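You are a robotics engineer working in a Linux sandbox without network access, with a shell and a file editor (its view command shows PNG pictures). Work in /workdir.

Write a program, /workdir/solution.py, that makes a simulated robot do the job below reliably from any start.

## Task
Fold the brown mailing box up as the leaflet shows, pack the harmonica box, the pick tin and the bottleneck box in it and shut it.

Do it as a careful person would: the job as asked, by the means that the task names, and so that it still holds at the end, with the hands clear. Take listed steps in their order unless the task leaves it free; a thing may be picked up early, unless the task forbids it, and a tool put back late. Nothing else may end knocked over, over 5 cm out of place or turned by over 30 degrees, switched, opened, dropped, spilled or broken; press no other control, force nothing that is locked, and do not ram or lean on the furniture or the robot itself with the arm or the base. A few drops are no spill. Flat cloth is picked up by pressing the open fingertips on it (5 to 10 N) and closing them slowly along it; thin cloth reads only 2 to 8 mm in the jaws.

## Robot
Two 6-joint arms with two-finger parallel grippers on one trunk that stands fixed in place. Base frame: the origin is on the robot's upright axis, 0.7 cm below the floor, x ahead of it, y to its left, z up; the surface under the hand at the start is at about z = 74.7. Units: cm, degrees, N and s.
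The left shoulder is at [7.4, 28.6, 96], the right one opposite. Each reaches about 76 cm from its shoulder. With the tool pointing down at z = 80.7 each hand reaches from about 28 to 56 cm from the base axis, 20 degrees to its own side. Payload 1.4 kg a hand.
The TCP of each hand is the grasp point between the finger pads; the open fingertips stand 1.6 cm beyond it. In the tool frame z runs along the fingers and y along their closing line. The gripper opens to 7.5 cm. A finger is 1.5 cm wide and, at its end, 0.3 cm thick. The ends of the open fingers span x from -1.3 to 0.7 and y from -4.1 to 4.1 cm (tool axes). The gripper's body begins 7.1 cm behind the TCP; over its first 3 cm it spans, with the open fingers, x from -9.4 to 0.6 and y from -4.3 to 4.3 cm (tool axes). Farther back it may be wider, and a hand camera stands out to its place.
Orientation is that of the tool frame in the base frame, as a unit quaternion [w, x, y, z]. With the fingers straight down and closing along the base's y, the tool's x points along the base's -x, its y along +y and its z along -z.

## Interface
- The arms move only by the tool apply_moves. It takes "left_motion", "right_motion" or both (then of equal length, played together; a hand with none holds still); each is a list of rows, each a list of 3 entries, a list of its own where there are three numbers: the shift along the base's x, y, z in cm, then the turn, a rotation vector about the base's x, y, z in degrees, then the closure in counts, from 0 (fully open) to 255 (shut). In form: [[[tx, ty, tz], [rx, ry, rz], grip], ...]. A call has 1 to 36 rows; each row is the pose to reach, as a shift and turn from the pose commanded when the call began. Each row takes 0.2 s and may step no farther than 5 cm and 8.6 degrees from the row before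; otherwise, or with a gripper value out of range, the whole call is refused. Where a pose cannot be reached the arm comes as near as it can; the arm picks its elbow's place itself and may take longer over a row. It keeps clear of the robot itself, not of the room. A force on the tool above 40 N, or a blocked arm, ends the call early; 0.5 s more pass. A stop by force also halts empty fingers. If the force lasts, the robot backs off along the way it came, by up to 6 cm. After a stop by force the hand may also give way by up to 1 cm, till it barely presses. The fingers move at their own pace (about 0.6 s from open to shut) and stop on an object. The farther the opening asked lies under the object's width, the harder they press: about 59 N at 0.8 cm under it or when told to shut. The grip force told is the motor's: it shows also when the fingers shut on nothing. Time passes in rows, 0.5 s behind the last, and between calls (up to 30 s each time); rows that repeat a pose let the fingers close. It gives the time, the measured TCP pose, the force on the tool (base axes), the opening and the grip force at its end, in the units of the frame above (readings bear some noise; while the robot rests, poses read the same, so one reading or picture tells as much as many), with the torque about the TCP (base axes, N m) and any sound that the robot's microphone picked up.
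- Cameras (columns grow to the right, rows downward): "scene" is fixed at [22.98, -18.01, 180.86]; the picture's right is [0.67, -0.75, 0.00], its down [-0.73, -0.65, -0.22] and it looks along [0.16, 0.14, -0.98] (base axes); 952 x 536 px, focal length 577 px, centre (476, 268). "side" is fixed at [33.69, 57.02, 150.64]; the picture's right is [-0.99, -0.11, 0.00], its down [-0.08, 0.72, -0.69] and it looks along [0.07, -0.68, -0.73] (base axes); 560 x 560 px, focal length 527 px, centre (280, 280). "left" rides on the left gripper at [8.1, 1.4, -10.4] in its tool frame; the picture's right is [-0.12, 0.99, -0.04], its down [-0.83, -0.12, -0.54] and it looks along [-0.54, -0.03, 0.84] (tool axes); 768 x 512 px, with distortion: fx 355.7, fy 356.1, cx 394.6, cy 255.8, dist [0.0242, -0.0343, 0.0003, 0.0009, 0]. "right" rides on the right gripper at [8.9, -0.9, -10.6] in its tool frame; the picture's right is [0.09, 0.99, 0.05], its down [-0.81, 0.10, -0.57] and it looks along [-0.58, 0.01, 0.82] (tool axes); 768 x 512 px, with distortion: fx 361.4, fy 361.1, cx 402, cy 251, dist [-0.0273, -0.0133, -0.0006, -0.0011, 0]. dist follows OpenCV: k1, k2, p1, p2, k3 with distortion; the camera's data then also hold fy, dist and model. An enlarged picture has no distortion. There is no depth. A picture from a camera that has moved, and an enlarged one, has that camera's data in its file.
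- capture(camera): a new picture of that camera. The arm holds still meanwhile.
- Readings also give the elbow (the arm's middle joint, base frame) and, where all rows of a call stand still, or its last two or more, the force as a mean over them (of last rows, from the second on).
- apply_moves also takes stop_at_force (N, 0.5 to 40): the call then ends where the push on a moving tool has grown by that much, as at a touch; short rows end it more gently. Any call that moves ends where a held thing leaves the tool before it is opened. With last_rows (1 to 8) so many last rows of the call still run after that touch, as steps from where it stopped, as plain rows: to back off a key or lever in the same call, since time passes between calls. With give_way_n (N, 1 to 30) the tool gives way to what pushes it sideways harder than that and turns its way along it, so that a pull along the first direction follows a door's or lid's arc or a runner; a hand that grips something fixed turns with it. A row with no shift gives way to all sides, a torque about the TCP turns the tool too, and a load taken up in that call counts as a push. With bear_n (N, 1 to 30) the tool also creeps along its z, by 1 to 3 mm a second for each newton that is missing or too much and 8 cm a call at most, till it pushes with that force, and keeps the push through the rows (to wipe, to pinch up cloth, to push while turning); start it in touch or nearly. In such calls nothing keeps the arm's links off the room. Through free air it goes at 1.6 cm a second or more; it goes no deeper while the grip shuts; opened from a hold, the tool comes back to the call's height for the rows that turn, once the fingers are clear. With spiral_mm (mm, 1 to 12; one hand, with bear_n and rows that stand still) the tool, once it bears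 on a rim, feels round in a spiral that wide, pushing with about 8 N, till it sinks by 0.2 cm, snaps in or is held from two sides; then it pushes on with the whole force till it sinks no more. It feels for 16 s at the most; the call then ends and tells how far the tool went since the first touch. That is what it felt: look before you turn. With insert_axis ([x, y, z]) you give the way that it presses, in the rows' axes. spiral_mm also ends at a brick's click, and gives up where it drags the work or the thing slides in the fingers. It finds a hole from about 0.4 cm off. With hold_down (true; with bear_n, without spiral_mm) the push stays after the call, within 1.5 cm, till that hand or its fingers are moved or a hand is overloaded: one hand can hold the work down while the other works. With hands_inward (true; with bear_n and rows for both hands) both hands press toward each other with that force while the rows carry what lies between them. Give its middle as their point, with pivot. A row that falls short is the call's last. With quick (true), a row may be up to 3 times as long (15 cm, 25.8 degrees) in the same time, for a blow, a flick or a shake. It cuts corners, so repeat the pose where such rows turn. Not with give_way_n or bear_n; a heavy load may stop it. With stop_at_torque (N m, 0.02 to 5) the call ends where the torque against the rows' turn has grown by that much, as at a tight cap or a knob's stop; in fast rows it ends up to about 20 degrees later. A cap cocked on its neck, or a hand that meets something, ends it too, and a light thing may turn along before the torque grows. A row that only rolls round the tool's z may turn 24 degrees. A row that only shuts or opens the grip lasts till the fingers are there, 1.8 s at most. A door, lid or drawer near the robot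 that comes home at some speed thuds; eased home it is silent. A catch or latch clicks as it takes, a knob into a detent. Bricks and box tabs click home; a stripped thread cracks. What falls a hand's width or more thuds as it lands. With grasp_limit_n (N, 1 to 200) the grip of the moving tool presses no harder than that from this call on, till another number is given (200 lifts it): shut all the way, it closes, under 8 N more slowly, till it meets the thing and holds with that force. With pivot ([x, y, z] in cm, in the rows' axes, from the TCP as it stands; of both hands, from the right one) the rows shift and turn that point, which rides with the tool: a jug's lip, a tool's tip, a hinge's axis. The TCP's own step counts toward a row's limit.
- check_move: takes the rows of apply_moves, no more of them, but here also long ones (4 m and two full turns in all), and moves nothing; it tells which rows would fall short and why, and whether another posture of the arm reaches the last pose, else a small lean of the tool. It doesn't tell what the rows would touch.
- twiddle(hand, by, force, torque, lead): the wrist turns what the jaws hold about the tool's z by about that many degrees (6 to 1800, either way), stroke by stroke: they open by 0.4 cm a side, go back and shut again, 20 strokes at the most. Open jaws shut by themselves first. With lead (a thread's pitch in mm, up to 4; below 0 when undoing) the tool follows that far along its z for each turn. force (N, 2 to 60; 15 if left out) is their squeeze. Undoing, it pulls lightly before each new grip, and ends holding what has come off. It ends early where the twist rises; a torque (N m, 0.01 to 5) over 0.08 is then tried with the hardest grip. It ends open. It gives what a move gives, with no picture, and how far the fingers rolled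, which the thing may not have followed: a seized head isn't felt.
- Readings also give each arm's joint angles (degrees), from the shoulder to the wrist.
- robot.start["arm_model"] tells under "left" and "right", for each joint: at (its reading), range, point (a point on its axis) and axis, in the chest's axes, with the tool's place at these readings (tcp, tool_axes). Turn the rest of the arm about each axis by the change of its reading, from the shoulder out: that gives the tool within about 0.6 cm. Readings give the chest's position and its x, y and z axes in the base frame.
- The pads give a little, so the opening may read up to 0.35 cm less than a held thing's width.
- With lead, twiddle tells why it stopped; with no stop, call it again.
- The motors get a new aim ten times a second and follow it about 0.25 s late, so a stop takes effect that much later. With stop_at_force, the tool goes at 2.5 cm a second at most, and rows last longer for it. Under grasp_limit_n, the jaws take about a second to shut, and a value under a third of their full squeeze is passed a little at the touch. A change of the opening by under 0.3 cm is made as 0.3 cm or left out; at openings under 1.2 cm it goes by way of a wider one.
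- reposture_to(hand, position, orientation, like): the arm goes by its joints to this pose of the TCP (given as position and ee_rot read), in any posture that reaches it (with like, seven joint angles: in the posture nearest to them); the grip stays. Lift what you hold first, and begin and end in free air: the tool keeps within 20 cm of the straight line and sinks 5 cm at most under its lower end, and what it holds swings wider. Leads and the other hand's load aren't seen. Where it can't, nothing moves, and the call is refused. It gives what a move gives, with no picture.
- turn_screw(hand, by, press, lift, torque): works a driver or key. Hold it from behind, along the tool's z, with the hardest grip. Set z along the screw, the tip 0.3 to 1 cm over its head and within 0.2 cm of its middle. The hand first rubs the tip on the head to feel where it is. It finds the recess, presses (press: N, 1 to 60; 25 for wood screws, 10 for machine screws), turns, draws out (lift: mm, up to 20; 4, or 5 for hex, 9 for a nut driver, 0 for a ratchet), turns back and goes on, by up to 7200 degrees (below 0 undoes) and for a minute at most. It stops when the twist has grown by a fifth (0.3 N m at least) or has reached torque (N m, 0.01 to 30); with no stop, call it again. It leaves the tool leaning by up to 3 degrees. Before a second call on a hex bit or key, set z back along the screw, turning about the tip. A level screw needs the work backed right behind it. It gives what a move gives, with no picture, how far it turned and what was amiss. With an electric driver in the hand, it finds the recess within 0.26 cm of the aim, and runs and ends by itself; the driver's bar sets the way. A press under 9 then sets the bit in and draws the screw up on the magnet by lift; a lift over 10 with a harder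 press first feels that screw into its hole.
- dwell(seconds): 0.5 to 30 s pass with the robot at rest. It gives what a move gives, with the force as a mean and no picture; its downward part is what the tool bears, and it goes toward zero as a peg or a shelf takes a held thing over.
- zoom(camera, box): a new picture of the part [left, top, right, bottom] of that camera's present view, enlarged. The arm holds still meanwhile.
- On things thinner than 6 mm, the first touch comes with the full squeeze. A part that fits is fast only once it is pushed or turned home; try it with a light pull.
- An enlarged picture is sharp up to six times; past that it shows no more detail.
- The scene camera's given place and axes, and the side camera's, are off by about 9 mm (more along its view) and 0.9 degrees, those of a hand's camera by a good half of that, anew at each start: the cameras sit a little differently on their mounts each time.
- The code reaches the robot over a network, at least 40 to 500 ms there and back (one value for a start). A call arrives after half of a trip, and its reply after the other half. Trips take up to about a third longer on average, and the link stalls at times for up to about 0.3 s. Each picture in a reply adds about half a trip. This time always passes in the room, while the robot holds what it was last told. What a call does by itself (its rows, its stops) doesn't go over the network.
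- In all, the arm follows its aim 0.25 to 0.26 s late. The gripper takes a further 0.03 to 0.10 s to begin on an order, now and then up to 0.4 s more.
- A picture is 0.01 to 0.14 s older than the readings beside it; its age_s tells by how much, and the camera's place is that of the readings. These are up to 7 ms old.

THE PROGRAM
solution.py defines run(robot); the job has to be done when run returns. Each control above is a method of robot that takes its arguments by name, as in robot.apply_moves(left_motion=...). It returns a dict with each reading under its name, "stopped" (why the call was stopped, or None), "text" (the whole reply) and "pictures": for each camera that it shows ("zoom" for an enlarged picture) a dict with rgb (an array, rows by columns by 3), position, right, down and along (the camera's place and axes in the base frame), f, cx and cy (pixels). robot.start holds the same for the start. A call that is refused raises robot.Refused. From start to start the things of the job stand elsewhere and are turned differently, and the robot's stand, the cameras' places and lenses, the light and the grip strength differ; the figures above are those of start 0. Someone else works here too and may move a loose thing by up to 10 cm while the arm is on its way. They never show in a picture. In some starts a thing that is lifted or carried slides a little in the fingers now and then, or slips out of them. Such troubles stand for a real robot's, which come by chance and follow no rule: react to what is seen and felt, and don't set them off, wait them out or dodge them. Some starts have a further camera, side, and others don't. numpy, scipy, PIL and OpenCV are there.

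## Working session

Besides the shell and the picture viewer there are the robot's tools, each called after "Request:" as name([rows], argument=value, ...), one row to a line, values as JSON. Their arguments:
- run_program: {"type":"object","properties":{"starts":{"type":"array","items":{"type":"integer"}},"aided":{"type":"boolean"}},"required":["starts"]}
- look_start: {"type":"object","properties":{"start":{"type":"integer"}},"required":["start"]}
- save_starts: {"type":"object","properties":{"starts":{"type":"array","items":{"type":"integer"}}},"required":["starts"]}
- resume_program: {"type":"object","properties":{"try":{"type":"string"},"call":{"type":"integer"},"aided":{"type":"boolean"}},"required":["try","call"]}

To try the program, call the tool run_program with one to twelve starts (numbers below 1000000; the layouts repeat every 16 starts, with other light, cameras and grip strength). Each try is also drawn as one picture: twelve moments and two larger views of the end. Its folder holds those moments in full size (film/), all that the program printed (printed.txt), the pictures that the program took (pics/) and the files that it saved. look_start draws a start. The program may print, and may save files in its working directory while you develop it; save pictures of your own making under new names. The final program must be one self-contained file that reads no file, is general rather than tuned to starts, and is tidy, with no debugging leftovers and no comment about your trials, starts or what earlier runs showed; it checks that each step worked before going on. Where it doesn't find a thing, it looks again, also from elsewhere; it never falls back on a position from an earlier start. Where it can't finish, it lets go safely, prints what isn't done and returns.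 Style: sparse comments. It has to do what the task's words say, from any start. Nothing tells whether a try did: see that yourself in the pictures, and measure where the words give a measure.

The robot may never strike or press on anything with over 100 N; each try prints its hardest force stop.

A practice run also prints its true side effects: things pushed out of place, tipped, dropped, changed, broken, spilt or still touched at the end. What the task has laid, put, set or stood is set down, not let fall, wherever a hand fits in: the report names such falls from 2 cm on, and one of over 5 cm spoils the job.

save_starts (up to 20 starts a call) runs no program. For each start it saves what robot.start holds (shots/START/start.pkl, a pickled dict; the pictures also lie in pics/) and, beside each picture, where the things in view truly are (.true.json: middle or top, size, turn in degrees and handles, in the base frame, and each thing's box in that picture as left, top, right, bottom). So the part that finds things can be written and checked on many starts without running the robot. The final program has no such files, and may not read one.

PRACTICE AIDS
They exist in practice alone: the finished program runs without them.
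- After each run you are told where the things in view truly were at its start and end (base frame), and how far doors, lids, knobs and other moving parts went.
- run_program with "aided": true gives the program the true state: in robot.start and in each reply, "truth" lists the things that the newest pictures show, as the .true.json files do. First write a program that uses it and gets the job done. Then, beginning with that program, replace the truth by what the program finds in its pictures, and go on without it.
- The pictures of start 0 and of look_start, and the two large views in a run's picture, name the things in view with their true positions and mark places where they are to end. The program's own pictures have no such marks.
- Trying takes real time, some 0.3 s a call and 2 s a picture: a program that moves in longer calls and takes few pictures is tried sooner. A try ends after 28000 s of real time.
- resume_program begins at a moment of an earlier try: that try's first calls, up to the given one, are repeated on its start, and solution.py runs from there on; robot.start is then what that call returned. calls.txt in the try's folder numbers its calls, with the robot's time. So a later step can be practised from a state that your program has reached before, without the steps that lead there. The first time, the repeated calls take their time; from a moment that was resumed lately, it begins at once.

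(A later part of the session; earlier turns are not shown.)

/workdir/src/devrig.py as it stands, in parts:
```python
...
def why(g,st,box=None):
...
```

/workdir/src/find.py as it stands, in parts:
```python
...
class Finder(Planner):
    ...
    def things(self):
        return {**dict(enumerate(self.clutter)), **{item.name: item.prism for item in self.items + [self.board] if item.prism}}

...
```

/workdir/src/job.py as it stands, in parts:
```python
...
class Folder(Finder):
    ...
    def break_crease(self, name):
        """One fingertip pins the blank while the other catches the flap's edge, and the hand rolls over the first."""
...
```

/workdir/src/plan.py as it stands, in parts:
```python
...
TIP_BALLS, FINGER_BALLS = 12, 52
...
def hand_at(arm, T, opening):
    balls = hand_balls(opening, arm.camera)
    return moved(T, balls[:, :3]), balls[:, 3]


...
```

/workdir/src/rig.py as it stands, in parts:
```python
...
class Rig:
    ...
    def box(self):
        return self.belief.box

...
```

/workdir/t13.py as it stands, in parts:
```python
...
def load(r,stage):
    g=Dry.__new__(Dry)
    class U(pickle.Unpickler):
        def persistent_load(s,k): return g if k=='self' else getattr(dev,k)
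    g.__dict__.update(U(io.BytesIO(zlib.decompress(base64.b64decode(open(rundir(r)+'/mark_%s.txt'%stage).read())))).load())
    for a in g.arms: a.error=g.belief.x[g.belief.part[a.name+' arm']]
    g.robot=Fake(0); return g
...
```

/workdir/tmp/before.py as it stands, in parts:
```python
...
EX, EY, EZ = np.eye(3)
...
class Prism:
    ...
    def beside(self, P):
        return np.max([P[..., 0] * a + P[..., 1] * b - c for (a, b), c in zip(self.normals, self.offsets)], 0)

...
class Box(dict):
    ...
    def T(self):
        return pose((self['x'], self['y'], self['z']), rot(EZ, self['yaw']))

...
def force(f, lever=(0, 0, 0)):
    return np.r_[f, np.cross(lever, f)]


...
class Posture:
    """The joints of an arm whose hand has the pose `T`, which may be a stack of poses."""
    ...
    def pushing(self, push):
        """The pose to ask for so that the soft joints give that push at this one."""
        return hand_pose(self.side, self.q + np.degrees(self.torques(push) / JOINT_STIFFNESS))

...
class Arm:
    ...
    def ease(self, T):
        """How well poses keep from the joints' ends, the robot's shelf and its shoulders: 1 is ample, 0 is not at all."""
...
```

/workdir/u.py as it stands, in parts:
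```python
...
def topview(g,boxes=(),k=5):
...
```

View /workdir/runs/101_start3259/film.png

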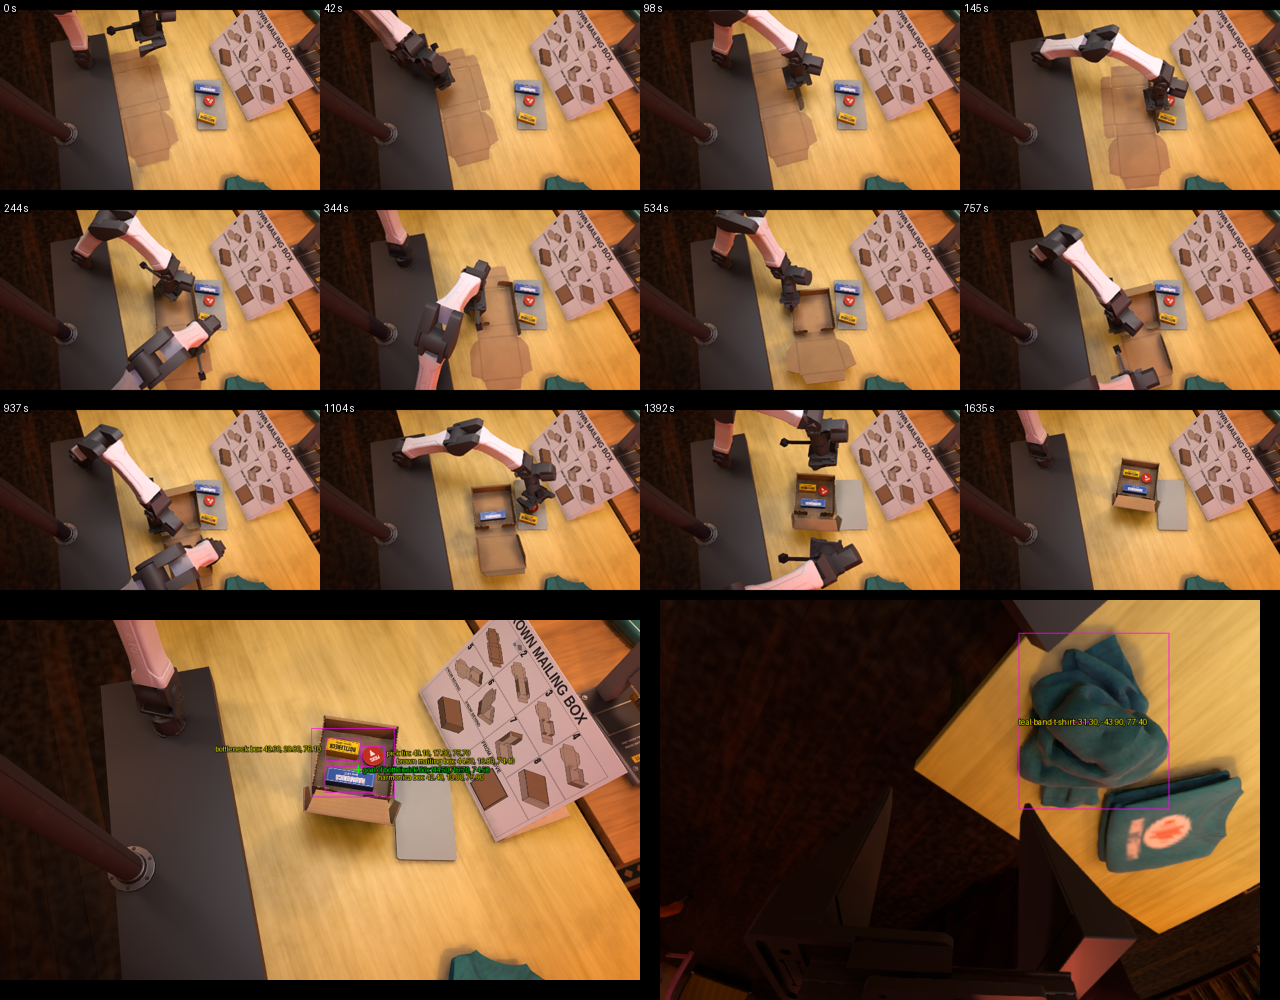

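Request:
run_program(starts=[3279], aided=true)

```text
start 3279: the program ran to its end; ended at 208 s after 136 calls; force stops 0; side effects: none; picture: runs/102_start3279/film.png
truly, at the start (base frame, cm): brown mailing box middle [28.7, 8.4, 74.3], turned 176.0 degrees; harmonica box middle [53.8, -2.1, 76.3], turned -169.0 degrees; brown mailing box inside top [28.7, 8.2, 74.4], turned 176.0 degrees; pick tin middle [56.7, -7.8, 76.2], turned -61.0 degrees; bottleneck box middle [57.7, -16.8, 76.6], turned 84.0 degrees; brown mailing box right side middle [17.5, 9.2, 74.3], turned to 0.0 degrees (shut 90.0, open 0.0); brown mailing box lid middle [27.1, -14.5, 74.3], turned to 0.0 degrees (shut 90.0, open 0.0); brown mailing box back wall middle [27.9, -3.3, 74.3], turned to -0.0 degrees (shut 90.0, open 0.0); brown mailing box left lid wing middle [37.2, -15.5, 74.3], turned to 0.0 degrees (shut 90.0, open 0.0); brown mailing box front wall middle [29.5, 20.1, 74.3], turned to -0.0 degrees (shut 90.0, open 0.0); brown mailing box left side middle [39.9, 7.6, 74.3], turned to 0.0 degrees (shut 90.0, open 0.0); brown mailing box right back ear middle [16.7, -2.5, 74.3], turned to 0.0 degrees (shut 90.0, open 0.0); brown mailing box lid flap middle [26.3, -25.2, 74.3], turned to 0.0 degrees (shut 90.0, open 0.0); brown mailing box right front ear middle [18.4, 20.9, 74.3], turned to -0.0 degrees (shut 90.0, open 0.0); brown mailing box wall top middle [29.7, 23.0, 74.3], turned to -0.0 degrees (shut 90.0, open 0.0); brown mailing box right lid wing middle [16.9, -14.1, 74.3], turned to 0.0 degrees (shut 90.0, open 0.0)
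truly, at the end (base frame, cm): brown mailing box middle [28.7, 8.4, 74.3], turned 176.0 degrees; harmonica box middle [53.8, -2.1, 76.3], turned -169.0 degrees; brown mailing box inside top [28.7, 8.2, 74.4], turned 176.0 degrees; pick tin middle [56.7, -7.8, 76.2], turned -61.0 degrees; bottleneck box middle [57.7, -16.8, 76.6], turned 84.0 degrees; teal band t-shirt middle [28.4, -49.9, 77.3], its own corners (two of the hem, then the upper outer ends) [[20.5, -50.4, 74.3], [27.7, -49.5, 74.3], [33.4, -59.7, 74.2], [22.9, -42.2, 74.2]], the middle of its top edge [36.8, -52.1, 74.6], 20% lying open; brown mailing box inner wall middle [29.9, 25.8, 74.3], turned to 0.0 degrees (shut 90.0, open 0.0); brown mailing box lid flap middle [26.3, -25.2, 74.3], turned to 0.0 degrees (shut 90.0, open 0.0); brown mailing box wall top middle [29.7, 23.0, 74.3], turned to -0.0 degrees (shut 90.0, open 0.0); brown mailing box right front ear middle [18.4, 20.9, 74.3], turned to -0.0 degrees (shut 90.0, open 0.0); brown mailing box front wall middle [29.5, 20.1, 74.3], turned to -0.0 degrees (shut 90.0, open 0.0); folded teal t-shirt middle [54.2, -58.8, 77.1]; folded teal t-shirt middle [53.6, -58.2, 75.1]
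truly, parts that move: brown mailing box right side turns from 90 (shut) to 0 (open) degrees: 0 at the start, 0 to 0 on the way, 0 at the end; brown mailing box lid turns from 90 (shut) to 0 (open) degrees: 0 at the start, 0 to 0 on the way, 0 at the end; brown mailing box back wall turns from 90 (shut) to 0 (open) degrees: -0 at the start, -0 to -0 on the way, -0 at the end; brown mailing box left lid wing turns from 90 (shut) to 0 (open) degrees: 0 at the start, 0 to 0 on the way, 0 at the end; brown mailing box front wall turns from 90 (shut) to 0 (open) degrees: -0 at the start, -0 to -0 on the way, -0 at the end; brown mailing box left side turns from 90 (shut) to 0 (open) degrees: 0 at the start, 0 to 0 on the way, 0 at the end; brown mailing box right back ear turns from 90 (shut) to 0 (open) degrees: 0 at the start, 0 to 0 on the way, 0 at the end; brown mailing box lid flap turns from 90 (shut) to 0 (open) degrees: 0 at the start, 0 to 0 on the way, 0 at the end
Not done: fold up the sides, fold in the ears, roll the front wall, fold up the back wall, fold the wings and the flap, pack the three things, shut the lid (the side- stays at 0 degrees).
```

```bash
cd /workdir && head -30 runs/102_start3279/log.txt | cut -c1-260; sed -n '/def travel/,/^    def [a-z_]*(self.*):$/p' src/plan.py | head -5; grep -n "def " src/plan.py src/find.py src/arm.py
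```

```text
cameras scene side
   [31] spot pick sc+si [56.7 -7.4 75.6] err [0.  0.4 0.6]  
   [33] spot harm sc+si [53.7 -1.6 75.6] err [-0.1  0.5  0.6] +0 
   [35] spot bott sc+si [ 57.8 -16.5  75.6] err [0.1 0.3 0.6] +4 
MARK survey 36 t=53
   set break_crease S- 0.00 None
   MISHAP break_crease S- no hand reaches
[42] break_crease S-: box 28.7 8.4 176 ERR(-0.1 +0.2 +0.6 +0) 
   set break_crease S- 0.00 None
   MISHAP break_crease S- no hand reaches
[49] break_crease S-: ERR(-0.1 +0.2 +0.6 +0) 
   set break_crease S- 0.00 None
   MISHAP break_crease S- no hand reaches
[56] break_crease S-: ERR(-0.1 +0.2 +0.6 +0) 
   set break_crease S- 0.00 None
   MISHAP break_crease S- no hand reaches
[63] break_crease S-: ERR(-0.1 +0.2 +0.5 +0) 
   set break_crease S- 0.00 None
   MISHAP break_crease S- no hand reaches
[70] break_crease S-: ERR(-0.1 +0.2 +0.6 +0) 
   set break_crease S- 0.00 None
   MISHAP break_crease S- no hand reaches
[77] break_crease S-: ERR(-0.1 +0.2 +0.6 +0) 
   set break_crease S- 0.00 None
   MISHAP break_crease S- no hand reaches
[84] break_crease S-: ERR(-0.1 +0.2 +0.6 +0) 
   set break_crease S- 0.00 None
   MISHAP break_crease S- no hand reaches
[91] break_crease S-: ERR(-0.1 +0.2 +0.6 +0) 
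   set break_crease S- 0.00 None
    def travel(self, arm, goal, opening=None, load=None):
        opening = arm.wanted_opening if opening is None else opening
        self.let_up(arm)
        way = self.route(arm, goal, opening, load)
        if way is None or gap(self.bulk(arm, goal), self.bulk(self.other(arm))) < 2:
src/plan.py:12:def lean(degrees):
src/plan.py:16:def spot(out, up, inward=0.0):
src/plan.py:21:def on_flap(angle, radius):
src/plan.py:26:def grips(places, tilts, cost):
src/plan.py:33:def pokes():
src/plan.py:40:def gap(balls, others):
src/plan.py:46:def hand_at(arm, T, opening):
src/plan.py:51:def nearest(distances, held):
src/plan.py:58:def room(balls, box, floor=None, held=()):
src/plan.py:69:    def __init__(self, base, stages, ways, held, back_off=4.0, helper=None, only=None):
src/plan.py:76:    def room(self, arm, box):
src/plan.py:88:    def clear_of_things(self, balls, held=(), floor=None):
src/plan.py:95:    def scores(self, arm, stroke, box):
src/plan.py:114:    def bulk(self, arm, T=None):
src/plan.py:117:    def way_cost(self, arm, T):
src/plan.py:120:    def options(self, stroke, box):
src/plan.py:138:    def choose(self, strokes, box):
src/plan.py:142:    def holds(self, arm, stroke, box):
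src/plan.py:162:    def lid_room(self, T):
src/plan.py:168:    def places(self):
src/plan.py:193:    def place_for(self, rate, score):
src/plan.py:204:    def route(self, arm, goal, opening, load=None):
src/plan.py:206:        def blend(at):
src/plan.py:234:    def travel(self, arm, goal, opening=None, load=None):
src/plan.py:245:    def park(self, arm):
src/plan.py:253:    def let_up(self, arm):
src/plan.py:258:    def steady(self, arm, hold):
src/find.py:5:def level_grid(xs, ys, cell):
src/find.py:13:def from_above(view, grid):
src/find.py:19:def edge_field(tones):
src/find.py:25:def morphed(image, how, cells):
src/find.py:29:def blobs(mask, least):
src/find.py:36:def like_wood(tones, shows):
src/find.py:41:def border(points, count):
src/find.py:52:def search(view, z, shapes, within):
src/find.py:71:    def __init__(self, name, size, colour):
src/find.py:79:    def place(self):
src/find.py:82:    def lay(self, T):
src/find.py:85:    def match(self, view, near, grid, odds=0):
src/find.py:87:        def at(image, offsets):
src/find.py:109:def roughly(angles, doubt=6):
src/find.py:114:    def __init__(self, robot):
src/find.py:124:    def things(self):
src/find.py:127:    def survey(self):
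src/find.py:148:    def overlook(self, arm, point, vantage, opening=None):
src/find.py:158:    def vantages(self, points, arm=None):
src/find.py:168:    def whereabouts(self, view, box, turns, within):
src/find.py:175:    def look(self, cameras, outcomes=UNCHANGED, within=0):
src/find.py:191:    def find_blank(self):
src/find.py:196:    def expect(self, angles, *others):
src/find.py:203:    def review(self, arm, slid=0.7):
src/find.py:212:    def map_table(self, view):
src/find.py:223:    def find_board(self, view):
src/find.py:227:    def odds(self):
src/find.py:231:    def ground(self, point):
src/find.py:238:    def spot(self, item, near, cameras):
src/find.py:259:    def find(self, item, arm=None):
src/arm.py:14:def force(f, lever=(0, 0, 0)):
src/arm.py:18:def nudged(T, shift):
src/arm.py:22:def between(T, goal):
src/arm.py:26:def hand_pose(side, q):
src/arm.py:39:    def __init__(self, side, T):
src/arm.py:60:    def margin(self, zeros=0):
src/arm.py:65:    def links(self):
src/arm.py:70:    def joint_effects(self):
src/arm.py:73:    def torques(self, push):
src/arm.py:77:    def pushing(self, push):
src/arm.py:81:    def error_terms(self, push=NO_PUSH):
src/arm.py:98:def block(xs, ys, zs):
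src/arm.py:102:def hand_pieces(opening, camera):
src/arm.py:106:        def ys(thickness):
src/arm.py:118:def hand_balls(opening, camera):
src/arm.py:136:    def __init__(self, name, start):
src/arm.py:144:    def read(self, reply):
src/arm.py:150:    def shift(self, T, push):
src/arm.py:153:    def truly(self, T):
src/arm.py:156:    def as_read(self, T, push):
src/arm.py:160:    def pose(self):
src/arm.py:164:    def tip(self):
src/arm.py:168:    def aim(self):
src/arm.py:172:    def empty(self):
src/arm.py:175:    def bulk(self, posture):
src/arm.py:182:    def ease(self, T):
```

View /workdir/tmp/v.png

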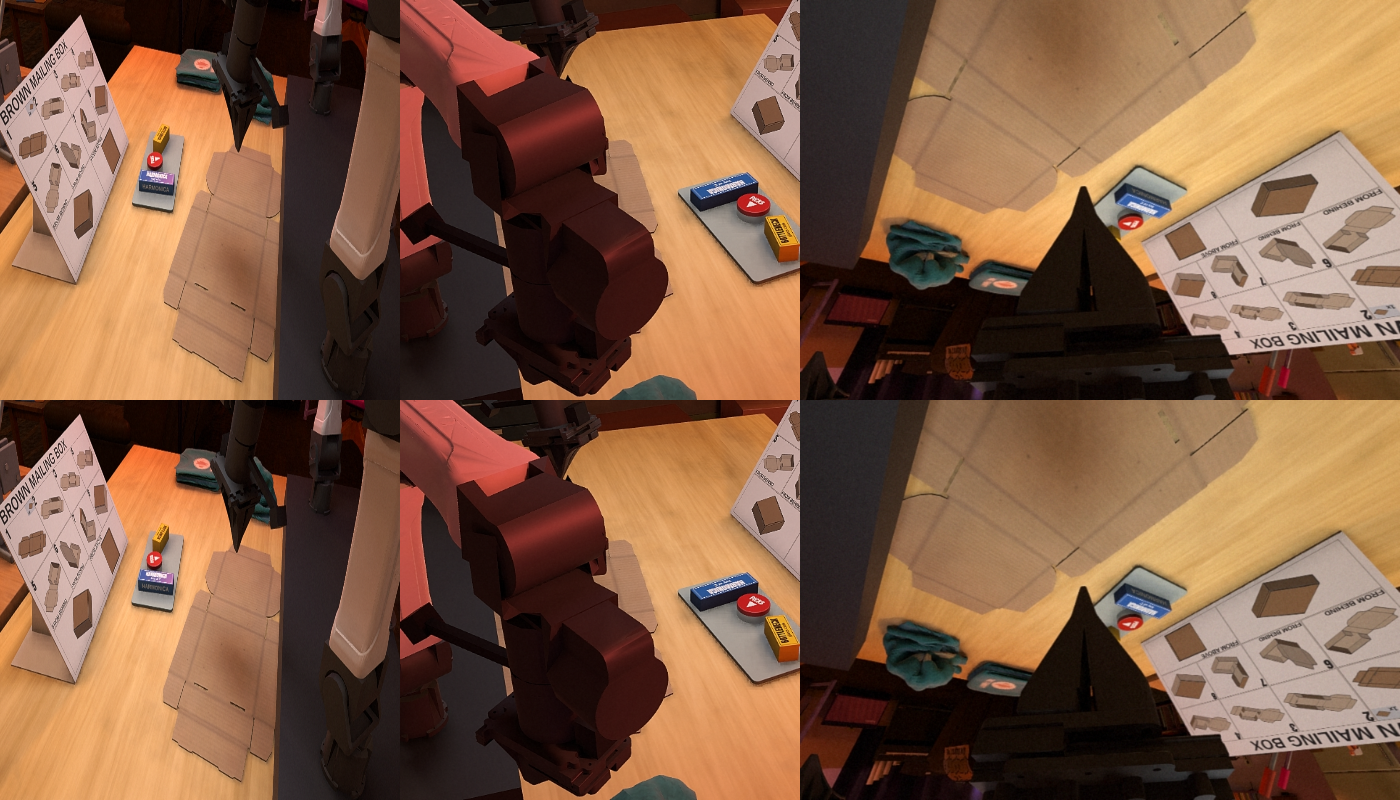

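```bash
cd /workdir && cat src/plan.py; sed -n 105,265p src/find.py
```

```text
# ---------------------------------------------------------------- planning

TIP_BALLS, FINGER_BALLS = 12, 52
HOLD = force(-12 * EZ)
FAIR = 0.25
Option = collections.namedtuple('Option', 'score cost stroke arm grip hold')
Stage = collections.namedtuple('Stage', 'T opening angles floor press', defaults=({}, np.eye(4), 0))


def lean(degrees):
    return turned(-EX, degrees)


def spot(out, up, inward=0.0):
    """A hand's frame beside a crease, with the jaws across it and leaning `inward`."""
    return shifted(0, out, -up) @ lean(inward)


def on_flap(angle, radius):
    """The frame of a hand that holds a flap by its faces, `radius` from the crease."""
    return lean(angle - 90) @ shifted(z=-radius)


def grips(places, tilts, cost):
    """Ways to set the hand in a frame: along its x, tilted about the closing line, either way round."""
    ways = list(itertools.product(places, tilts, (0, 180)))
    return (np.array([shifted(x) @ turned(EY, tilt) @ turned(EZ, flip) for x, tilt, flip in ways]),
            np.array([cost(x, tilt) for x, tilt, _ in ways]))


def pokes():
    """Ways to point shut fingers at a spot from above."""
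    tilts = [(0, 0)] + list(itertools.product((20, 38), range(0, 360, 45)))
    Rs = np.array([rot(EZ, way) @ rot(EX, tilt) @ rot(EZ, roll) @ DOWN for tilt, way in tilts for roll in range(0, 360, 45)])
    return pose(R=Rs)


def gap(balls, others):
    (P, r), (Q, s) = balls, others
    Q, s = Q.reshape(-1, 3), np.broadcast_to(s, Q.shape[:-1]).ravel()
    return ((cdist(P.reshape(-1, 3), Q) - s).min(1).reshape(P.shape[:-1]) - r).min(-1)


def hand_at(arm, T, opening):
    balls = hand_balls(opening, arm.camera)
    return moved(T, balls[:, :3]), balls[:, 3]


def nearest(distances, held):
    """The least of these distances; the fingers may touch what is `held`."""
    for name in distances.keys() & held:
        distances[name][..., :FINGER_BALLS] = np.inf
    return np.min(list(distances.values()), 0)


def room(balls, box, floor=None, held=()):
    """How far balls are from the table and the box. In the blank's frame, if the floor's pose in it is given."""
    P, r = balls
    distances = box.distances(P, floor)
    distances['table'] = P[..., 2] - (box['z'] if floor is None else 0)
    return (nearest(distances, held) - r)[..., TIP_BALLS if held else 0:].min(-1)


class Stroke:
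    """A hand's work on the box: its stages in the frame `base`, the grips to choose from and the panels it touches."""

    def __init__(self, base, stages, ways, held, back_off=4.0, helper=None, only=None):
        self.base, self.stages, (self.grips, self.costs) = base, stages, ways
        self.held, self.back_off, self.helper, self.only = held, back_off, helper, only
        first = base @ stages[0].T @ self.grips @ shifted(z=-back_off)
        self.poses = np.stack([first] + [stage.floor @ base @ stage.T @ self.grips for stage in stages], 1)
        self.rooms = self.shuns = None

    def room(self, arm, box):
        if self.rooms is None:
            self.rooms = np.min([room(hand_at(arm, self.poses[:, i], stage.opening), box.but(stage.angles), stage.floor, self.held)
                                 for i, stage in enumerate(self.stages[:1] + self.stages)], 0)
        return 0.5 + self.rooms


class Planner(Rig):
    """Scores are in cm of clearance, or the like of it; 1 is ample and 0 is none."""

    lid_spread = False

    def clear_of_things(self, balls, held=(), floor=None):
        """How far balls are from the things on the table; the box's contents go with it if its floor is given a pose."""
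        P, r = balls
        inside = P if floor is None else moved(self.box.T @ inv(floor), P)
        distances = {name: prism.distance(inside if name in self.contents else P) for name, prism in self.things.items()}
        return (nearest({**distances, 'far': 0 * P[..., 0] + 30}, held) - r).min(-1)

    def scores(self, arm, stroke, box):
        poses = box.T @ stroke.poses
        scores = np.minimum(arm.ease(poses).min(1), 1)
        if scores.max() <= 0:
            return scores
        limits = [scores, stroke.room(arm, box)]
        for i, stage in enumerate(stroke.stages, 1):
            hand = hand_at(arm, poses[:, i], stage.opening)
            limits += [self.clear_of_things(hand, stroke.held, box.T @ stage.floor) / 1.5]
            if stage.press:
                limits += [arm.ease(Posture(arm.side, poses[:, i]).pushing(force(-stage.press * EZ))),
                           -self.table.beside(hand[0][:, :TIP_BALLS]).max(1) / 2]
        if self.other(arm).holding:
            apart = gap(self.bulk(arm, poses), self.bulk(self.other(arm), self.holder.on(box))).min(1)
            limits += [np.interp(apart, [1, 1.5, 2.7, 5], [0, FAIR / 2, FAIR, 1])]
        if stroke.shuns is not None:
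            limits += [(gap(self.bulk(arm, poses[:, -1]), self.bulk(self.other(arm), stroke.shuns)) - 1) / 4]
        return np.min(limits, 0)

    def bulk(self, arm, T=None):
        return arm.bulk(Posture(arm.side, arm.pose if T is None else T))

    def way_cost(self, arm, T):
        return np.abs(Posture(arm.side, T).q - Posture(arm.side, arm.pose).q).max(-1) / 1000

    def options(self, stroke, box):
        """The best grips for a stroke; where it needs a helper, each with the best hold of the other hand."""
        for arm in [arm for arm in self.arms if not arm.holding and stroke.only in (None, arm)]:
            scores = self.scores(arm, stroke, box)
            costs = stroke.costs + self.way_cost(arm, box.T @ stroke.poses[:, 0])
            best = [i for i in np.argsort(costs - scores) if scores[i] > 0]
            if best and not stroke.helper:
                yield Option(scores[best[0]], costs[best[0]], stroke, arm, stroke.grips[best[0]], None)
            elif best:
                holds, poses, hold_scores, hold_costs = self.holds(self.other(arm), stroke, box)
                helper, radii = self.bulk(self.other(arm), box.T @ poses)
                for i in best[::len(best) // 20 + 1]:
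                    worker = self.bulk(arm, box.T @ stroke.poses[i])[0].reshape(poses.shape[1], -1, len(radii), 3)
                    apart = np.min([gap((helper[:, k], radii), (balls, radii)) for k, balls in enumerate(worker)], 0)
                    both = np.minimum(np.minimum(hold_scores, scores[i]), (apart - 1) / 4)
                    j = np.argmax(both - hold_costs - (both <= 0))
                    yield Option(both[j], hold_costs[j] + costs[i], stroke, arm, stroke.grips[i], holds[j])

    def choose(self, strokes, box):
        options = [option for stroke in strokes for option in self.options(stroke, box) if option.score > 0]
        return max(options, key=lambda o: o.score - o.cost - (o.score < FAIR), default=Option(0, 0, None, None, None, None))

    def holds(self, arm, stroke, box):
        """The ways in which `arm` can steady the box: grips, poses, scores and costs. By default shut fingers press on it."""
        if isinstance(stroke.helper, Stroke):
            ways = stroke.helper
            return ways.grips, ways.poses, self.scores(arm, ways, box), ways.costs + self.way_cost(arm, box.T @ ways.poses[:, 0])
        states = [box.but(stage.angles) for stage in stroke.stages[::-2]]
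        points = block((-5.5, 0, 5.5), (-5.5, 0, 6.5), [0.3])
        for name, ys in (('lid', (17, 24)), ('front', [-12])):
            if name in stroke.helper and all(abs(state[n]) < 4 for state in states for n in lineage(name)):
                points += block((-4.5, 4.5), ys, [0.3])
        poses = np.concatenate(np.array([pose(p) for p in points])[:, None] @ pokes())
        scores = np.minimum(arm.ease(Posture(arm.side, box.T @ poses).pushing(HOLD)), arm.ease(box.T @ poses @ shifted(z=-4)))
        keep = np.argsort(-scores)[:max((scores > 0).sum(), 1)]
        poses, scores = poses[keep], np.minimum(scores[keep], 1)
        for state in states:
            scores = np.minimum(scores, room(hand_at(arm, poses, 0), state, np.eye(4), ['floor']) * 1.5)
        stays = np.abs(box.T @ poses - arm.aim).max((1, 2)) < 1
        stays &= self.way_cost(arm, box.T @ poses) < 0.008
        return poses, poses[:, None], scores, self.way_cost(arm, box.T @ poses) + 0.5 * (1 + poses[:, 2, 2]) + 0.2 * ~stays

    def lid_room(self, T):
        """How far from other things and the robot's shelf the lid would lie, while it is raised and laid on the table."""
        outline = self.box.but({'tip': 0, 'back': 0, 'lid': 0}).outline()
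        P = moved(T, outline[outline[:, 1] > 14.7])
        return np.minimum(self.clear_of_things((P, 0)), P[..., 0].min(-1) - 14) if self.lid_spread else np.inf

    def places(self):
        """The poses that the box can be slid to, each with its way there; those first where both hands reach all round it."""
        box = self.box
        here, step = V(*(box[key] for key in PLACE)), V(2, 3, 10)
        low, high = np.int32((V((25, -22, here[2] - 205), (51, 43, here[2] + 205)) - here) / step)
        cells = np.array(sorted(block(*map(range, np.minimum(low, 0), np.maximum(high, 0) + 1)), key=any))
        goals = here + cells * step
        T = pose(goals * [1, 1, 0] + box['z'] * EZ, from_rotvec(goals * EZ))
        outline = moved(T, box.but({'tip': 0, 'back': box['back'] - box['tip'] / 3}).outline())
        support = self.table.beside(moved(T, np.array(block((-4, 4), (-13, 14), [0]) + [(0, 29, 0)]))).max(1)
        shelf = (outline[..., 0] + 7 * (outline[..., 2] < box['z'] + 2.5)).min(1) - 15
        limits = [self.clear_of_things((outline, 0), floor=T) - 0.3, shelf, 65 - outline[..., 0].max(1), -support]
        good = (limits[0] > 0.5) & (self.lid_room(T) > 1.3)
        for arm in [arm for arm in self.arms if arm.holding]:
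            limits += [arm.ease(T @ arm.holding.held) - 0.1]
            good &= (arm.ease(T @ arm.holding.held @ shifted(z=-5)) > 0) & (arm.ease(T @ inv(box.T) @ arm.holding.on(box)) > FAIR)
        free = np.all([limit > min(limit[0] - 0.1, 0) for limit in limits], 0)
        goals, good, tree = goals[free], (good & (np.min(limits, 0) > 0))[free], KDTree(cells[free])
        lengths, before = dijkstra(tree.sparse_distance_matrix(tree, 1.8, output_type='coo_matrix'), indices=0, return_predecessors=True)
        boxes = [box.but(dict(zip(PLACE, goal))) for goal in goals]
        for i in np.argsort(lengths):
            boxes[i].way = boxes[before[i]].way + [boxes[i]] if before[i] >= 0 else []
        off = np.column_stack([goals[:, 0] - 40, goals[:, 1] + 5 * cosd(goals[:, 2]), wrap(goals[:, 2], 180) / 4])
        return [boxes[i] for i in np.argsort(norm(off, axis=1) + 1.2 * lengths) if good[i] and lengths[i] < np.inf]

    def place_for(self, rate, score):
        """A place for the box that rates well, or None if none beats this score."""
        best = None
        for rank, box in enumerate(self.places()):
            there = rate(box)
            if there > score + 0.05:
                best, score = box, there
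            if best and score > max(0.75 - rank / 400, 0.5):
                break
        return best

    def route(self, arm, goal, opening, load=None):
        """Poses on a clear way to `goal`, or None. `load` is what the hand holds, as balls in its frame."""
        def blend(at):
            return np.maximum(1 - np.abs(at[:, None] - np.arange(4)), 0)
        ends, box, rng = np.array([arm.aim, goal]), self.box, np.random.default_rng(0)
        q = Posture(arm.side, ends).q
        shares = np.r_[np.linspace(0, 1, 8, False), np.linspace(1, 2, 26, False), np.linspace(2, 3, 9)]
        seeds = Posture(arm.side, np.array([[shifted(z=max(box['z'] + height - T[2, 3], 0)) @ T for T in ends]
                                            for height in (0, 7, 12, 18, 26, 34)])).q
        for scatter, count, slack in ((0, 1, 0.1), (10, 6, 0.3), (25, 12, 0.4), (10, 8, 0.5), (20, 12, 0.7), (6, 8, 1.0)):
            vias = np.concatenate([seeds + (k > 0) * scatter * rng.normal(size=seeds.shape) * V(1, 0.5, 0.5, 1, 1, 2)
                                   for k in range(count)])
            knots = np.array([[q[0], *pair, q[1]]
                              for pair in np.clip(vias, [-140, -60, 48, -77, -75, -108], [140, 100, 160, 77, 75, 108])])
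            T = hand_pose(arm.side, blend(shares) @ knots)
            hand, bulk = hand_at(arm, T, max(opening, arm.opening)), self.bulk(arm, T)
            parts = [hand, (bulk[0][..., 4:, :], bulk[1][4:])] + ([(moved(T, load[0]), load[1])] if load else [])
            clear = np.min([np.minimum(room(part, box), self.clear_of_things(part)) for part in parts]
                           + [6 * arm.ease(T), gap(bulk, self.bulk(self.other(arm))) - 1.5], 0)
            turn = np.degrees(norm(np.diff(T[..., :3, :3], axis=1), axis=(2, 3)) / 1.414)
            rows = np.cumsum(np.maximum(norm(np.diff(T[..., :3, 3], axis=1), axis=2) / 3.8, turn / 7.2), 1)
            rows = np.pad(rows, ((0, 0), (1, 0)))
            needed = np.minimum(np.minimum(clear[:, :1] + 0.5 * rows, clear[:, -1:] + 0.5 * (rows[:, -1:] - rows)) - 0.4, 2.0)
            short = np.maximum(needed - clear, 0).max(1)
            ranks = np.argsort(rows[:, -1] + 40 * short)
            i, seeds = ranks[0], knots[ranks[:6], 1:3] if scatter else seeds
            if short[i] < slack:
                return [*hand_pose(arm.side, blend(np.interp(steps(0, rows[i, -1], 1), rows[i], shares)[1:-1]) @ knots[i]), goal]
        return None

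    def travel(self, arm, goal, opening=None, load=None):
        opening = arm.wanted_opening if opening is None else opening
        self.let_up(arm)
        way = self.route(arm, goal, opening, load)
        if way is None or gap(self.bulk(arm, goal), self.bulk(self.other(arm))) < 2:
            self.park(self.other(arm))
            way = self.route(arm, goal, opening, load)
        if way is None or not self.move(arm, [(T, opening) for T in way], step=4.4, turn=8):
            raise Mishap('the %s hand found no clear way' % arm.name)
        self.regain(arm)

    def park(self, arm):
        if arm.holding:
            return
        self.let_up(arm)
        goal = pose((17, 54 * arm.side, 99), rot(EZ, 50 * arm.side) @ DOWN)
        if norm(goal - arm.aim) > 1:
            self.move(arm, [(T,) for T in self.route(arm, goal, arm.opening) or [arm.aim]], step=4.4, turn=8)

    def let_up(self, arm):
        """Takes a hand off the blank that it has been steadying."""
        if arm.push.any():
            self.move(arm, [(None, None, NO_PUSH), (arm.aim @ shifted(z=-4),)])

    def steady(self, arm, hold):
        T = self.box.T @ hold
        if not (arm.push.any() and self.way_cost(arm, T) < 0.008 and norm(T - arm.aim) < 2):
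            self.travel(arm, T @ shifted(z=-4), 0)
            if not self.move(arm, [(T @ shifted(z=-1),), (T,), (None, None, HOLD)], step=1.5):
                raise Mishap('the %s hand was stopped' % arm.name)
VANTAGES = ((0.3, 0, 12), (0.3, 60, 9), (0.7, -50, 7))
UNCHANGED = ((0, {}),)


def roughly(angles, doubt=6):
    return {name: (angle, doubt) for name, angle in angles.items()}


class Finder(Planner):
    def __init__(self, robot):
        super().__init__(robot)
        self.board = Item('board', (24.8, 14, 0.9), (-0.8, -0.8))
        self.items = [Item('harmonica box', (11, 3.45, 2.5), (-0.3, -1)), Item('pick tin', (5.25, 5.25, 2.2), (1, -0.3)),
                      Item('bottleneck box', (7.2, 3, 3), (-0.6, 1))]
        self.table, self.clutter, self.contents, self.outcomes = None, [], {}, UNCHANGED
        for key, value, doubt in (('x', 38, 20), ('y', 10, 20), ('z', 74.2, 1.2)):
            self.belief.expect(key, value, doubt)

    @property
    def things(self):
        return {**dict(enumerate(self.clutter)), **{item.name: item.prism for item in self.items + [self.board] if item.prism}}

    def survey(self):
        """Finds the blank, learns the arms' and cameras' errors from it, and maps what else is on the table."""
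        for arm in self.arms:
            self.park(arm)
        overview = self.view('scene')
        self.find_blank()
        self.map_table(overview)
        for arm in (self.right, self.left):
            for vantage, opening in enumerate((FULL_OPENING, 0, 0)):
                self.overlook(arm, self.box.at(0, 3, 0), vantage, opening)
                if vantage < 2:
                    self.sight_fingers(arm)
                if not self.look([arm.name]):
                    self.review(arm)
            self.park(arm)
        self.look(self.fixed)
        self.map_table(overview)
        for item in sorted(self.items, key=lambda item: not item.round):
            self.find(item)
        self.find_board(overview)

    def overlook(self, arm, point, vantage, opening=None):
        """Brings a hand's camera over a point, or as near as is easy."""
        slant, roll, height = VANTAGES[vantage]
        out = unit((point - V(6, 30 * arm.side, 0)) * [1, 1, 0])
        shifts = np.array(block(range(-24, 13, 2), range(-20, 21, 4), range(0, 21, 4)))
        poses = pose(point + height * EZ + shifts, np.tile(frame(slant * out - EZ, rot(EZ, roll) @ -out), (len(shifts), 1, 1)))
        hand = hand_at(arm, poses, FULL_OPENING)
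        scores = np.min([2 * arm.ease(poses), room(hand, self.box) / 3, self.clear_of_things(hand) / 3], 0)
        self.travel(arm, poses[np.argmax(np.minimum(scores, 1) - norm(shifts, axis=1) / 100)], opening)

    def vantages(self, points, arm=None):
        """Cameras to look with: as things stand, and then after bringing a free hand over each of these points."""
        yield [*self.fixed, *([arm.name] if arm else [])]
        for vantage, point in itertools.product(range(len(VANTAGES)), points):
            arm = self.left if point[1] > 0 else self.right
            with contextlib.suppress(Mishap):
                self.park(self.other(arm))
                self.overlook(arm, point, vantage)
            yield [*self.fixed, arm.name]

    def whereabouts(self, view, box, turns, within):
        """Where a wide search of a view finds the box, as changes of x, y and yaw, the best first."""
        shapes = [box.but({'yaw': box['yaw'] + turn}).edges(view.p, True)[1:3] for turn in turns]
        scores, shifts = map(np.array, zip(*search(view, box['z'], shapes, within)))
        peaks = (scores >= np.roll(scores, 1)) & (scores >= np.roll(scores, -1))
        return [V(*shifts[i], turns[i]) for i in np.argsort(-scores) if peaks[i]]

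    def look(self, cameras, outcomes=UNCHANGED, within=0):
        """Updates the estimate from new pictures, if they bear out one of the outcomes here or `within` so many cm."""
        box = self.box.but({name: angle for name, (angle, _) in outcomes[0][1].items()})
        views = [self.view(camera, *((box.at(0, 6, 2), max(60, 44 + 1.6 * within)) if camera in self.fixed else ()))
                 for camera in cameras]
        turns, count = (range(-180, 180, 3), 6) if within > 20 else (range(-36, 37, 3), 2)
        places = [(0, {})]
        for view in views[:len(cameras) - (len(cameras) > len(self.fixed))] if within else []:
            for rank, change in enumerate(self.whereabouts(view, box, turns, within)[:count]):
                if norm(change / [1, 1, 3]) < 1.5:
                    break
                places += [(-5 - rank, {key: (box[key] + by, doubt) for key, by, doubt in zip(PLACE, change, (2, 2, 3))})]
        guesses = [(odds + more, {**angles, **place}) for odds, angles in outcomes for more, place in places]
        least = 0 if self.holder else SEEN
        return self.belief.weigh(views, guesses, least) > least

    def find_blank(self):
        if not any(self.look(cameras, within=30) or cameras[-1] not in self.fixed and self.look(cameras[-1:], within=30)
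                   for cameras in self.vantages([V(34, y, self.box['z'] + 12) for y in (10, -10)])):
            raise Trouble('the blank is not to be seen')

    def expect(self, angles, *others):
        """Notes what the coming stroke should do to the creases. It may fall short, or end in one of the other ways."""
        box = self.box
        short = [(odds, roughly({name: box[name] + share * (angle - box[name]) for name, angle in angles.items()}))
                 for share, odds in ((1, 0), (0.7, -3), (0.35, -3), (0, -2))]
        self.outcomes = [(0, roughly(angles, 2))] + short + [(-3, other) for other in others]

    def review(self, arm, slid=0.7):
        """Looks what a stroke has done, and where the box lies now."""
        self.belief.loosen(['x', 'y'], slid)
        self.belief.loosen(['yaw'], 3 * slid)
        self.belief.loosen([key for key in KEYS[4:] if abs(self.box[key]) > 5], 1.5)
        if not self.look([*self.fixed, arm.name], self.outcomes, 14):
            raise Mishap('the box is not as expected')
        self.outcomes = UNCHANGED

    def map_table(self, view):
        box = self.box
        view.place(view.terms @ self.belief.x)
        tones, shows = from_above(view, GRID + box['z'] * EZ)
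        wood = blobs(morphed(like_wood(tones, shows), cv2.MORPH_OPEN, 3), 0)[0]
        wood &= np.min(list(box.distances(GRID + box['z'] * EZ).values()), 0) > 1
        self.table = Prism(GRID[wood], box['z'], 0.6)
        darker = (tones < np.median(tones[wood], 0) - V(0.35, 0.2, 0)).all(-1)
        self.clutter = [Prism(GRID[part], box['z'] + 12, 1) for part in blobs(morphed(shows & darker, cv2.MORPH_OPEN, 3), 500)
                        if np.mean(self.table.beside(GRID[part]) < 0) > 0.4]

    def find_board(self, view):
        middle = np.median([item.place for item in self.items], 0)
        self.board.lay(self.board.match(view, V(*middle[:2], self.box['z']), GRID, -norm((GRID - middle)[..., :2], axis=-1) / 40)[1])

    def odds(self):
        """Nought on the grid where a thing can lie, and far less elsewhere."""
        return -9.0 * np.any([GRID[..., 0] < 18] + [prism.beside(GRID) < 1 for prism in self.clutter], 0)

    def ground(self, point):
        """The point of the box's floor, the board or the table at that place."""
        box = self.box
        inside = PANELS['floor'].beside(inv(box.T) @ V(*point, 1)) < 0
        on_board = not self.board.prism or self.board.prism.beside(point) < 0
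        return V(*point[:2], box['z'] + (2 * HALF_CARD if inside else self.board.size[2] * on_board))

    def spot(self, item, near, cameras):
        """Looks for a thing, most of all near that place, and tells whether it was seen."""
        found = []
        for camera in cameras:
            view = self.view(camera, *((near, 70) if camera in self.fixed else ()))
            for name, F in self.box.frames().items():
                if np.prod(moved(inv(F), np.array([view.p, near + EZ]))[:, 2]) < 0:
                    view.hide(moved(F, PANELS[name].outline @ np.eye(2, 3)), 0.3)
            away = norm((GRID - near)[..., :2], axis=-1)
            place = self.ground(item.match(view, self.ground(near), GRID, self.odds() - away / 100)[1][:3, 3])
            score, T = item.match(view, place, PATCH + place)
            score -= norm(place - near) / 200
            slant = (place - view.p)[:2] / (view.p - place - item.size)[2]
            sureness = inv(np.outer(slant, slant) + np.eye(2) * (1 if camera in self.fixed else 0.15))
            found += [(score + 0.2 * (camera not in self.fixed), T, sureness)] if score > 0.54 else []
        if found:
            best = max(found, key=lambda sighting: sighting[0])[1]
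            weights, shifts = zip(*[(W, W @ (T - best)[:2, 3]) for _, T, W in found if norm((T - best)[:3, 3]) < 3])
            item.lay(shifted(*inv(sum(weights)) @ sum(shifts)) @ best)
        return bool(found)

    def find(self, item, arm=None):
        near = next((other.place for other in [item] + self.items if other.T is not None), V(58, -10, self.box['z']))
        if not any(self.spot(item, near, cameras) for cameras in self.vantages([near, self.box.at(0, 0, 3)], arm)):
            raise Trouble('the %s is not to be seen' % item.name)
```

```bash
cd /workdir && ls *.py; grep -l "mark_" *.py; cat py; cat ed.py
```

```text
at.py
dev.py
dry.py
e1.py
e2.py
e3.py
e4.py
e5.py
e6.py
e7.py
e8.py
e9.py
e_.py
ed.py
ends.py
fmap.py
lint.py
mk.py
mv.py
pics.py
pk.py
refit.py
solution.py
t1.py
t10.py
t11.py
t12.py
t13.py
t14.py
t15.py
t16.py
t17.py
t18.py
t19.py
t2.py
t20.py
t21.py
t3.py
t4.py
t5.py
t6.py
t7.py
t8.py
t9.py
tools.py
u.py
e2.py
mk.py
solution.py
t13.py
#!/bin/bash
cd /workdir; OMP_NUM_THREADS=1 OPENBLAS_NUM_THREADS=1 PYTHONPATH=/workdir:$PYTHONPATH python3 "$@"
import re
def sub(f,a,b):
    f='/workdir/'+(f if '.' in f else 'src/'+f+'.py'); s=open(f).read(); assert s.count(a)==1,(f,a,s.count(a)); open(f,'w').write(s.replace(a,b))
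def method(f,text,after=None):
    """replace (or add) the def that text begins with"""
    f='/workdir/'+(f if '.' in f else 'src/'+f+'.py'); s=open(f).read(); text=text.strip('\n')+'\n'
    ind,name=re.match(r'( *)((?:def|class) \w+)\b',text).groups()
    def span(name):
        m=re.search(r'^%s%s\b'%(ind,name),s,re.M)
        if not m: return None
        e=re.compile(r'\n+(?= {0,%d}\S)|\n*\Z'%len(ind)).search(s,m.end())
        return m.start(),e.start()+1
    sp=span(name)
    if sp: s=s[:sp[0]]+text+s[sp[1]:]
    else:
        k=span('(?:def|class) '+after)[1] if after else len(s)
        s=s[:k]+('\n' if ind else '\n\n')+text+s[k:]
    open(f,'w').write(s)
def drop(f,name,ind='    '):
    f='/workdir/'+(f if '.' in f else 'src/'+f+'.py'); s=open(f).read()
    m=re.search(r'\n+%s(def|class) %s\b'%(ind,name),s); e=re.compile(r'\n+(?= {0,%d}\S)|\n*\Z'%len(ind)).search(s,m.end())
    open(f,'w').write(s[:m.start()]+s[e.start():])
```

```bash
cd /workdir && cat t13.py | head -20; cat dev.py | head; cat dry.py | head -60
```

```text
"""t13.py RUN STAGE [last stage]: dry run from a real run's mark"""
from u import topview, rundir
from dry import *
import dev, io, zlib, base64
def load(r,stage):
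    g=Dry.__new__(Dry)
    class U(pickle.Unpickler):
        def persistent_load(s,k): return g if k=='self' else getattr(dev,k)
    g.__dict__.update(U(io.BytesIO(zlib.decompress(base64.b64decode(open(rundir(r)+'/mark_%s.txt'%stage).read())))).load())
    for a in g.arms: a.error=g.belief.x[g.belief.part[a.name+' arm']]
    g.robot=Fake(0); return g
if __name__=='__main__':
    g=load(*sys.argv[1:3]); first=g.box
    try:
        for n in STAGES[STAGES.index(sys.argv[2])+1:STAGES.index((sys.argv+['shut_lid'])[3])+1]: getattr(g,n)()
    except Trouble as e: pass
    cv2.imwrite('/workdir/tmp/v.png',topview(g,[g.box,first],5))
import sys,os; sys.path.insert(0,'/workdir')
from tools import *
for f in ['base','model','arm','view','belief','rig','plan','find','job','pack','devrig']:
    if os.path.exists(f'/workdir/src/{f}.py'): exec(compile(open(f'/workdir/src/{f}.py').read(),f'/workdir/src/{f}.py','exec'))
"""Kinematic dry run on a layout: no pictures, strokes do what is expected. 100*k+layout jitters the layout."""
import sys,os,pickle,json,glob,types
from dev import *
os.makedirs('/workdir/tmp/dry',exist_ok=True); os.chdir('/workdir/tmp/dry')
class Fake:
    Refused=OSError
    def __init__(s,k):
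        s.seed=k//100; k%=100
        s.start=pickle.load(open(f'/workdir/shots/{k}/start.pkl','rb')); s.k=k
        s.start['truth']=[t for f in glob.glob(f'/workdir/shots/{k}/**/*.true.json',recursive=True) for t in json.load(open(f))['things']]
class Dry(Job):
    rows=0; loud=False
    def log(s,*a): print(*a,end='\n' if s.loud or 'why' in a[0] else '; ')
    def call(s,*a,**k): return {'text':'','stopped':None}
    def play(s,arm,rows,options,resumes):
        rows=[(arm.as_read(T,p),o,p) for T,o,p in rows]
        prev=arm.sent
        for T,_,push in rows:
            P=Posture(arm.side,T).pushing(push); d=between(prev@pose(-TIP),P@pose(-TIP)); prev=P; s.rows+=1
            if norm(d[3:])>5 or norm(d[:3])>8.6: s.log('LONG ROW',s.tag,d)
            if arm.ease(P)<-0.3: s.log('TIGHT',s.tag,'%.2f'%arm.ease(P),Posture(arm.side,P).q.round()); break
        arm.wanted,arm.wanted_opening,arm.push=rows[-1]; arm.reading=arm.wanted; arm.sent=Posture(arm.side,arm.wanted).pushing(arm.push); s.rows+=4
        arm.opening=max(arm.wanted_opening,s.width if s.tag.startswith('pack ') else 0.3)
        return True
    def survey(s):
        T=truebox(s.truth)
        for k in STATE[:4]: s.belief.expect(k,T[k],0.1)
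        v=s.placed(s.fixed['scene'],'scene'); s.belief.weigh([v],[(0,{})]); s.map_table(v)
        for it in s.items: t=s.truth[it.name]; it.lay(lying(*t['centre'][:2],t['foot_top_z'][0],t['yaw']))
        s.find_board(v); mid=np.mean([it.place for it in s.items],0); d=(mid-s.board.place)*[1,1,0]
        if norm(d)>3.5: s.log('BOARD OFF',d)
        if s.robot.seed:
            r=np.random.default_rng(s.robot.seed*100+s.robot.k); a=r.uniform(-12,12); M=lying(r.uniform(-3,3),r.uniform(-8,8),0,0)@lying(35,0,0,a)@shifted(-35)
            for it in s.items+[s.board]: it.lay(M@it.T@turned(EZ,r.uniform(0,180)*(it.name[:3]=='bot')))
            for p in s.clutter+[s.table]: p.normals=p.normals@M[:2,:2].T; p.offsets=p.offsets+p.normals@M[:2,3]
            s.belief.x[:2]=(M@s.box.T)[:2,3]; s.belief.x[3]+=a
        s.log('at %.0f,%.0f,%.0f'%tuple(s.belief.x[[0,1,3]]))
        for a in s.arms: s.park(a)
    def look(s,*a,**k): return 1
    def spot(s,item,*a,**k):
        item.lay(pose(s.ground(item.place),item.T[:3,:3])); return True
    def mark(s,name): pass
    def state(s,*a): return ''
    def recover(s):
        s.bad=s.__dict__.get('bad',0)+1
        if s.bad>2: raise Trouble('too many')
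        super().recover()
    def seat_tabs(s,w): w.go(spot(-0.33,1.7),1,NO_PUSH); s.clicks=1; return True
    def review(s,arm,*a,**k):
        for n,(v,_) in s.outcomes[0][1].items(): s.belief.expect(n,v-(3 if s.tag.startswith(('stand','overbend S')) else 0),1)
        s.outcomes=UNCHANGED
    def change_hold(s,st): s.log('REGRIP'); super().change_hold(st)
    def carry(s,goal):
        h=s.holder; tag=s.tag; super().carry(goal); s.log('%s->%.0f,%.0f,%.0f%s'%(tag,s.box['x'],s.box['y'],s.box['yaw'],'H'*bool(h)))
    def set_hands(s,o):
        if o.score<FAIR: s.log('LOW %s %.2f'%(s.tag,o.score))
        return Plain.set_hands(s,o)
    def begin(s,*strokes,**k):
        try: return super().begin(*strokes,**k)
        except Trouble as e:
```

```bash
cd /workdir && cat > t22.py <<'E'
from t13 import *
g=load('102_start3279','survey')
cv2.imwrite('/workdir/tmp/v.png',topview(g,[g.box],5))
def begin(*strokes,**k):
    st=strokes[0]; why(g,st)
    for arm in g.arms:
        P=g.box.T@st.poses
        for i,s in enumerate(st.stages,1):
            hand=hand_at(arm,P[:,i],s.opening)
            print(arm.name,i,'table',(-g.table.beside(hand[0][:,:TIP_BALLS]).max(1)/2).max(),'press',arm.ease(Posture(arm.side,P[:,i]).pushing(force(-s.press*EZ))).max())
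    raise SystemExit
g.begin=begin
print({k:v for k,v in g.things.items()})
g.break_crease('side-')
E
./py t22.py
```

```text
{0: <dev.Prism object at 0x7f54a3e47f70>, 'harmonica box': <dev.Prism object at 0x7f54a43fa150>, 'pick tin': <dev.Prism object at 0x7f54a3d9dd30>, 'bottleneck box': <dev.Prism object at 0x7f54a3d9de90>, 'board': <dev.Prism object at 0x7f54a43fa450>}
  why left x-6 t0 ease [2.4 2.5 3.2] room [3.3 1.7 1.2] things [2.2 1.9 3.9] q [-44.  54.  70.  57.   2.  50.]
  why right x-6 t7 ease [2.2 2.3 3.3] room [3.3 1.7 1.2] things [2.2 1.8 4. ] q [ 44.  55.  69.  53.  -7. -42.]
left 1 table -0.1449136491612748 press 4.5902744653079495
left 2 table -0.20185094030924233 press 2.2792796981179335
right 1 table -0.1449136491612748 press 4.023497449215245
right 2 table -0.20185094030924233 press 2.5672209734423523
```

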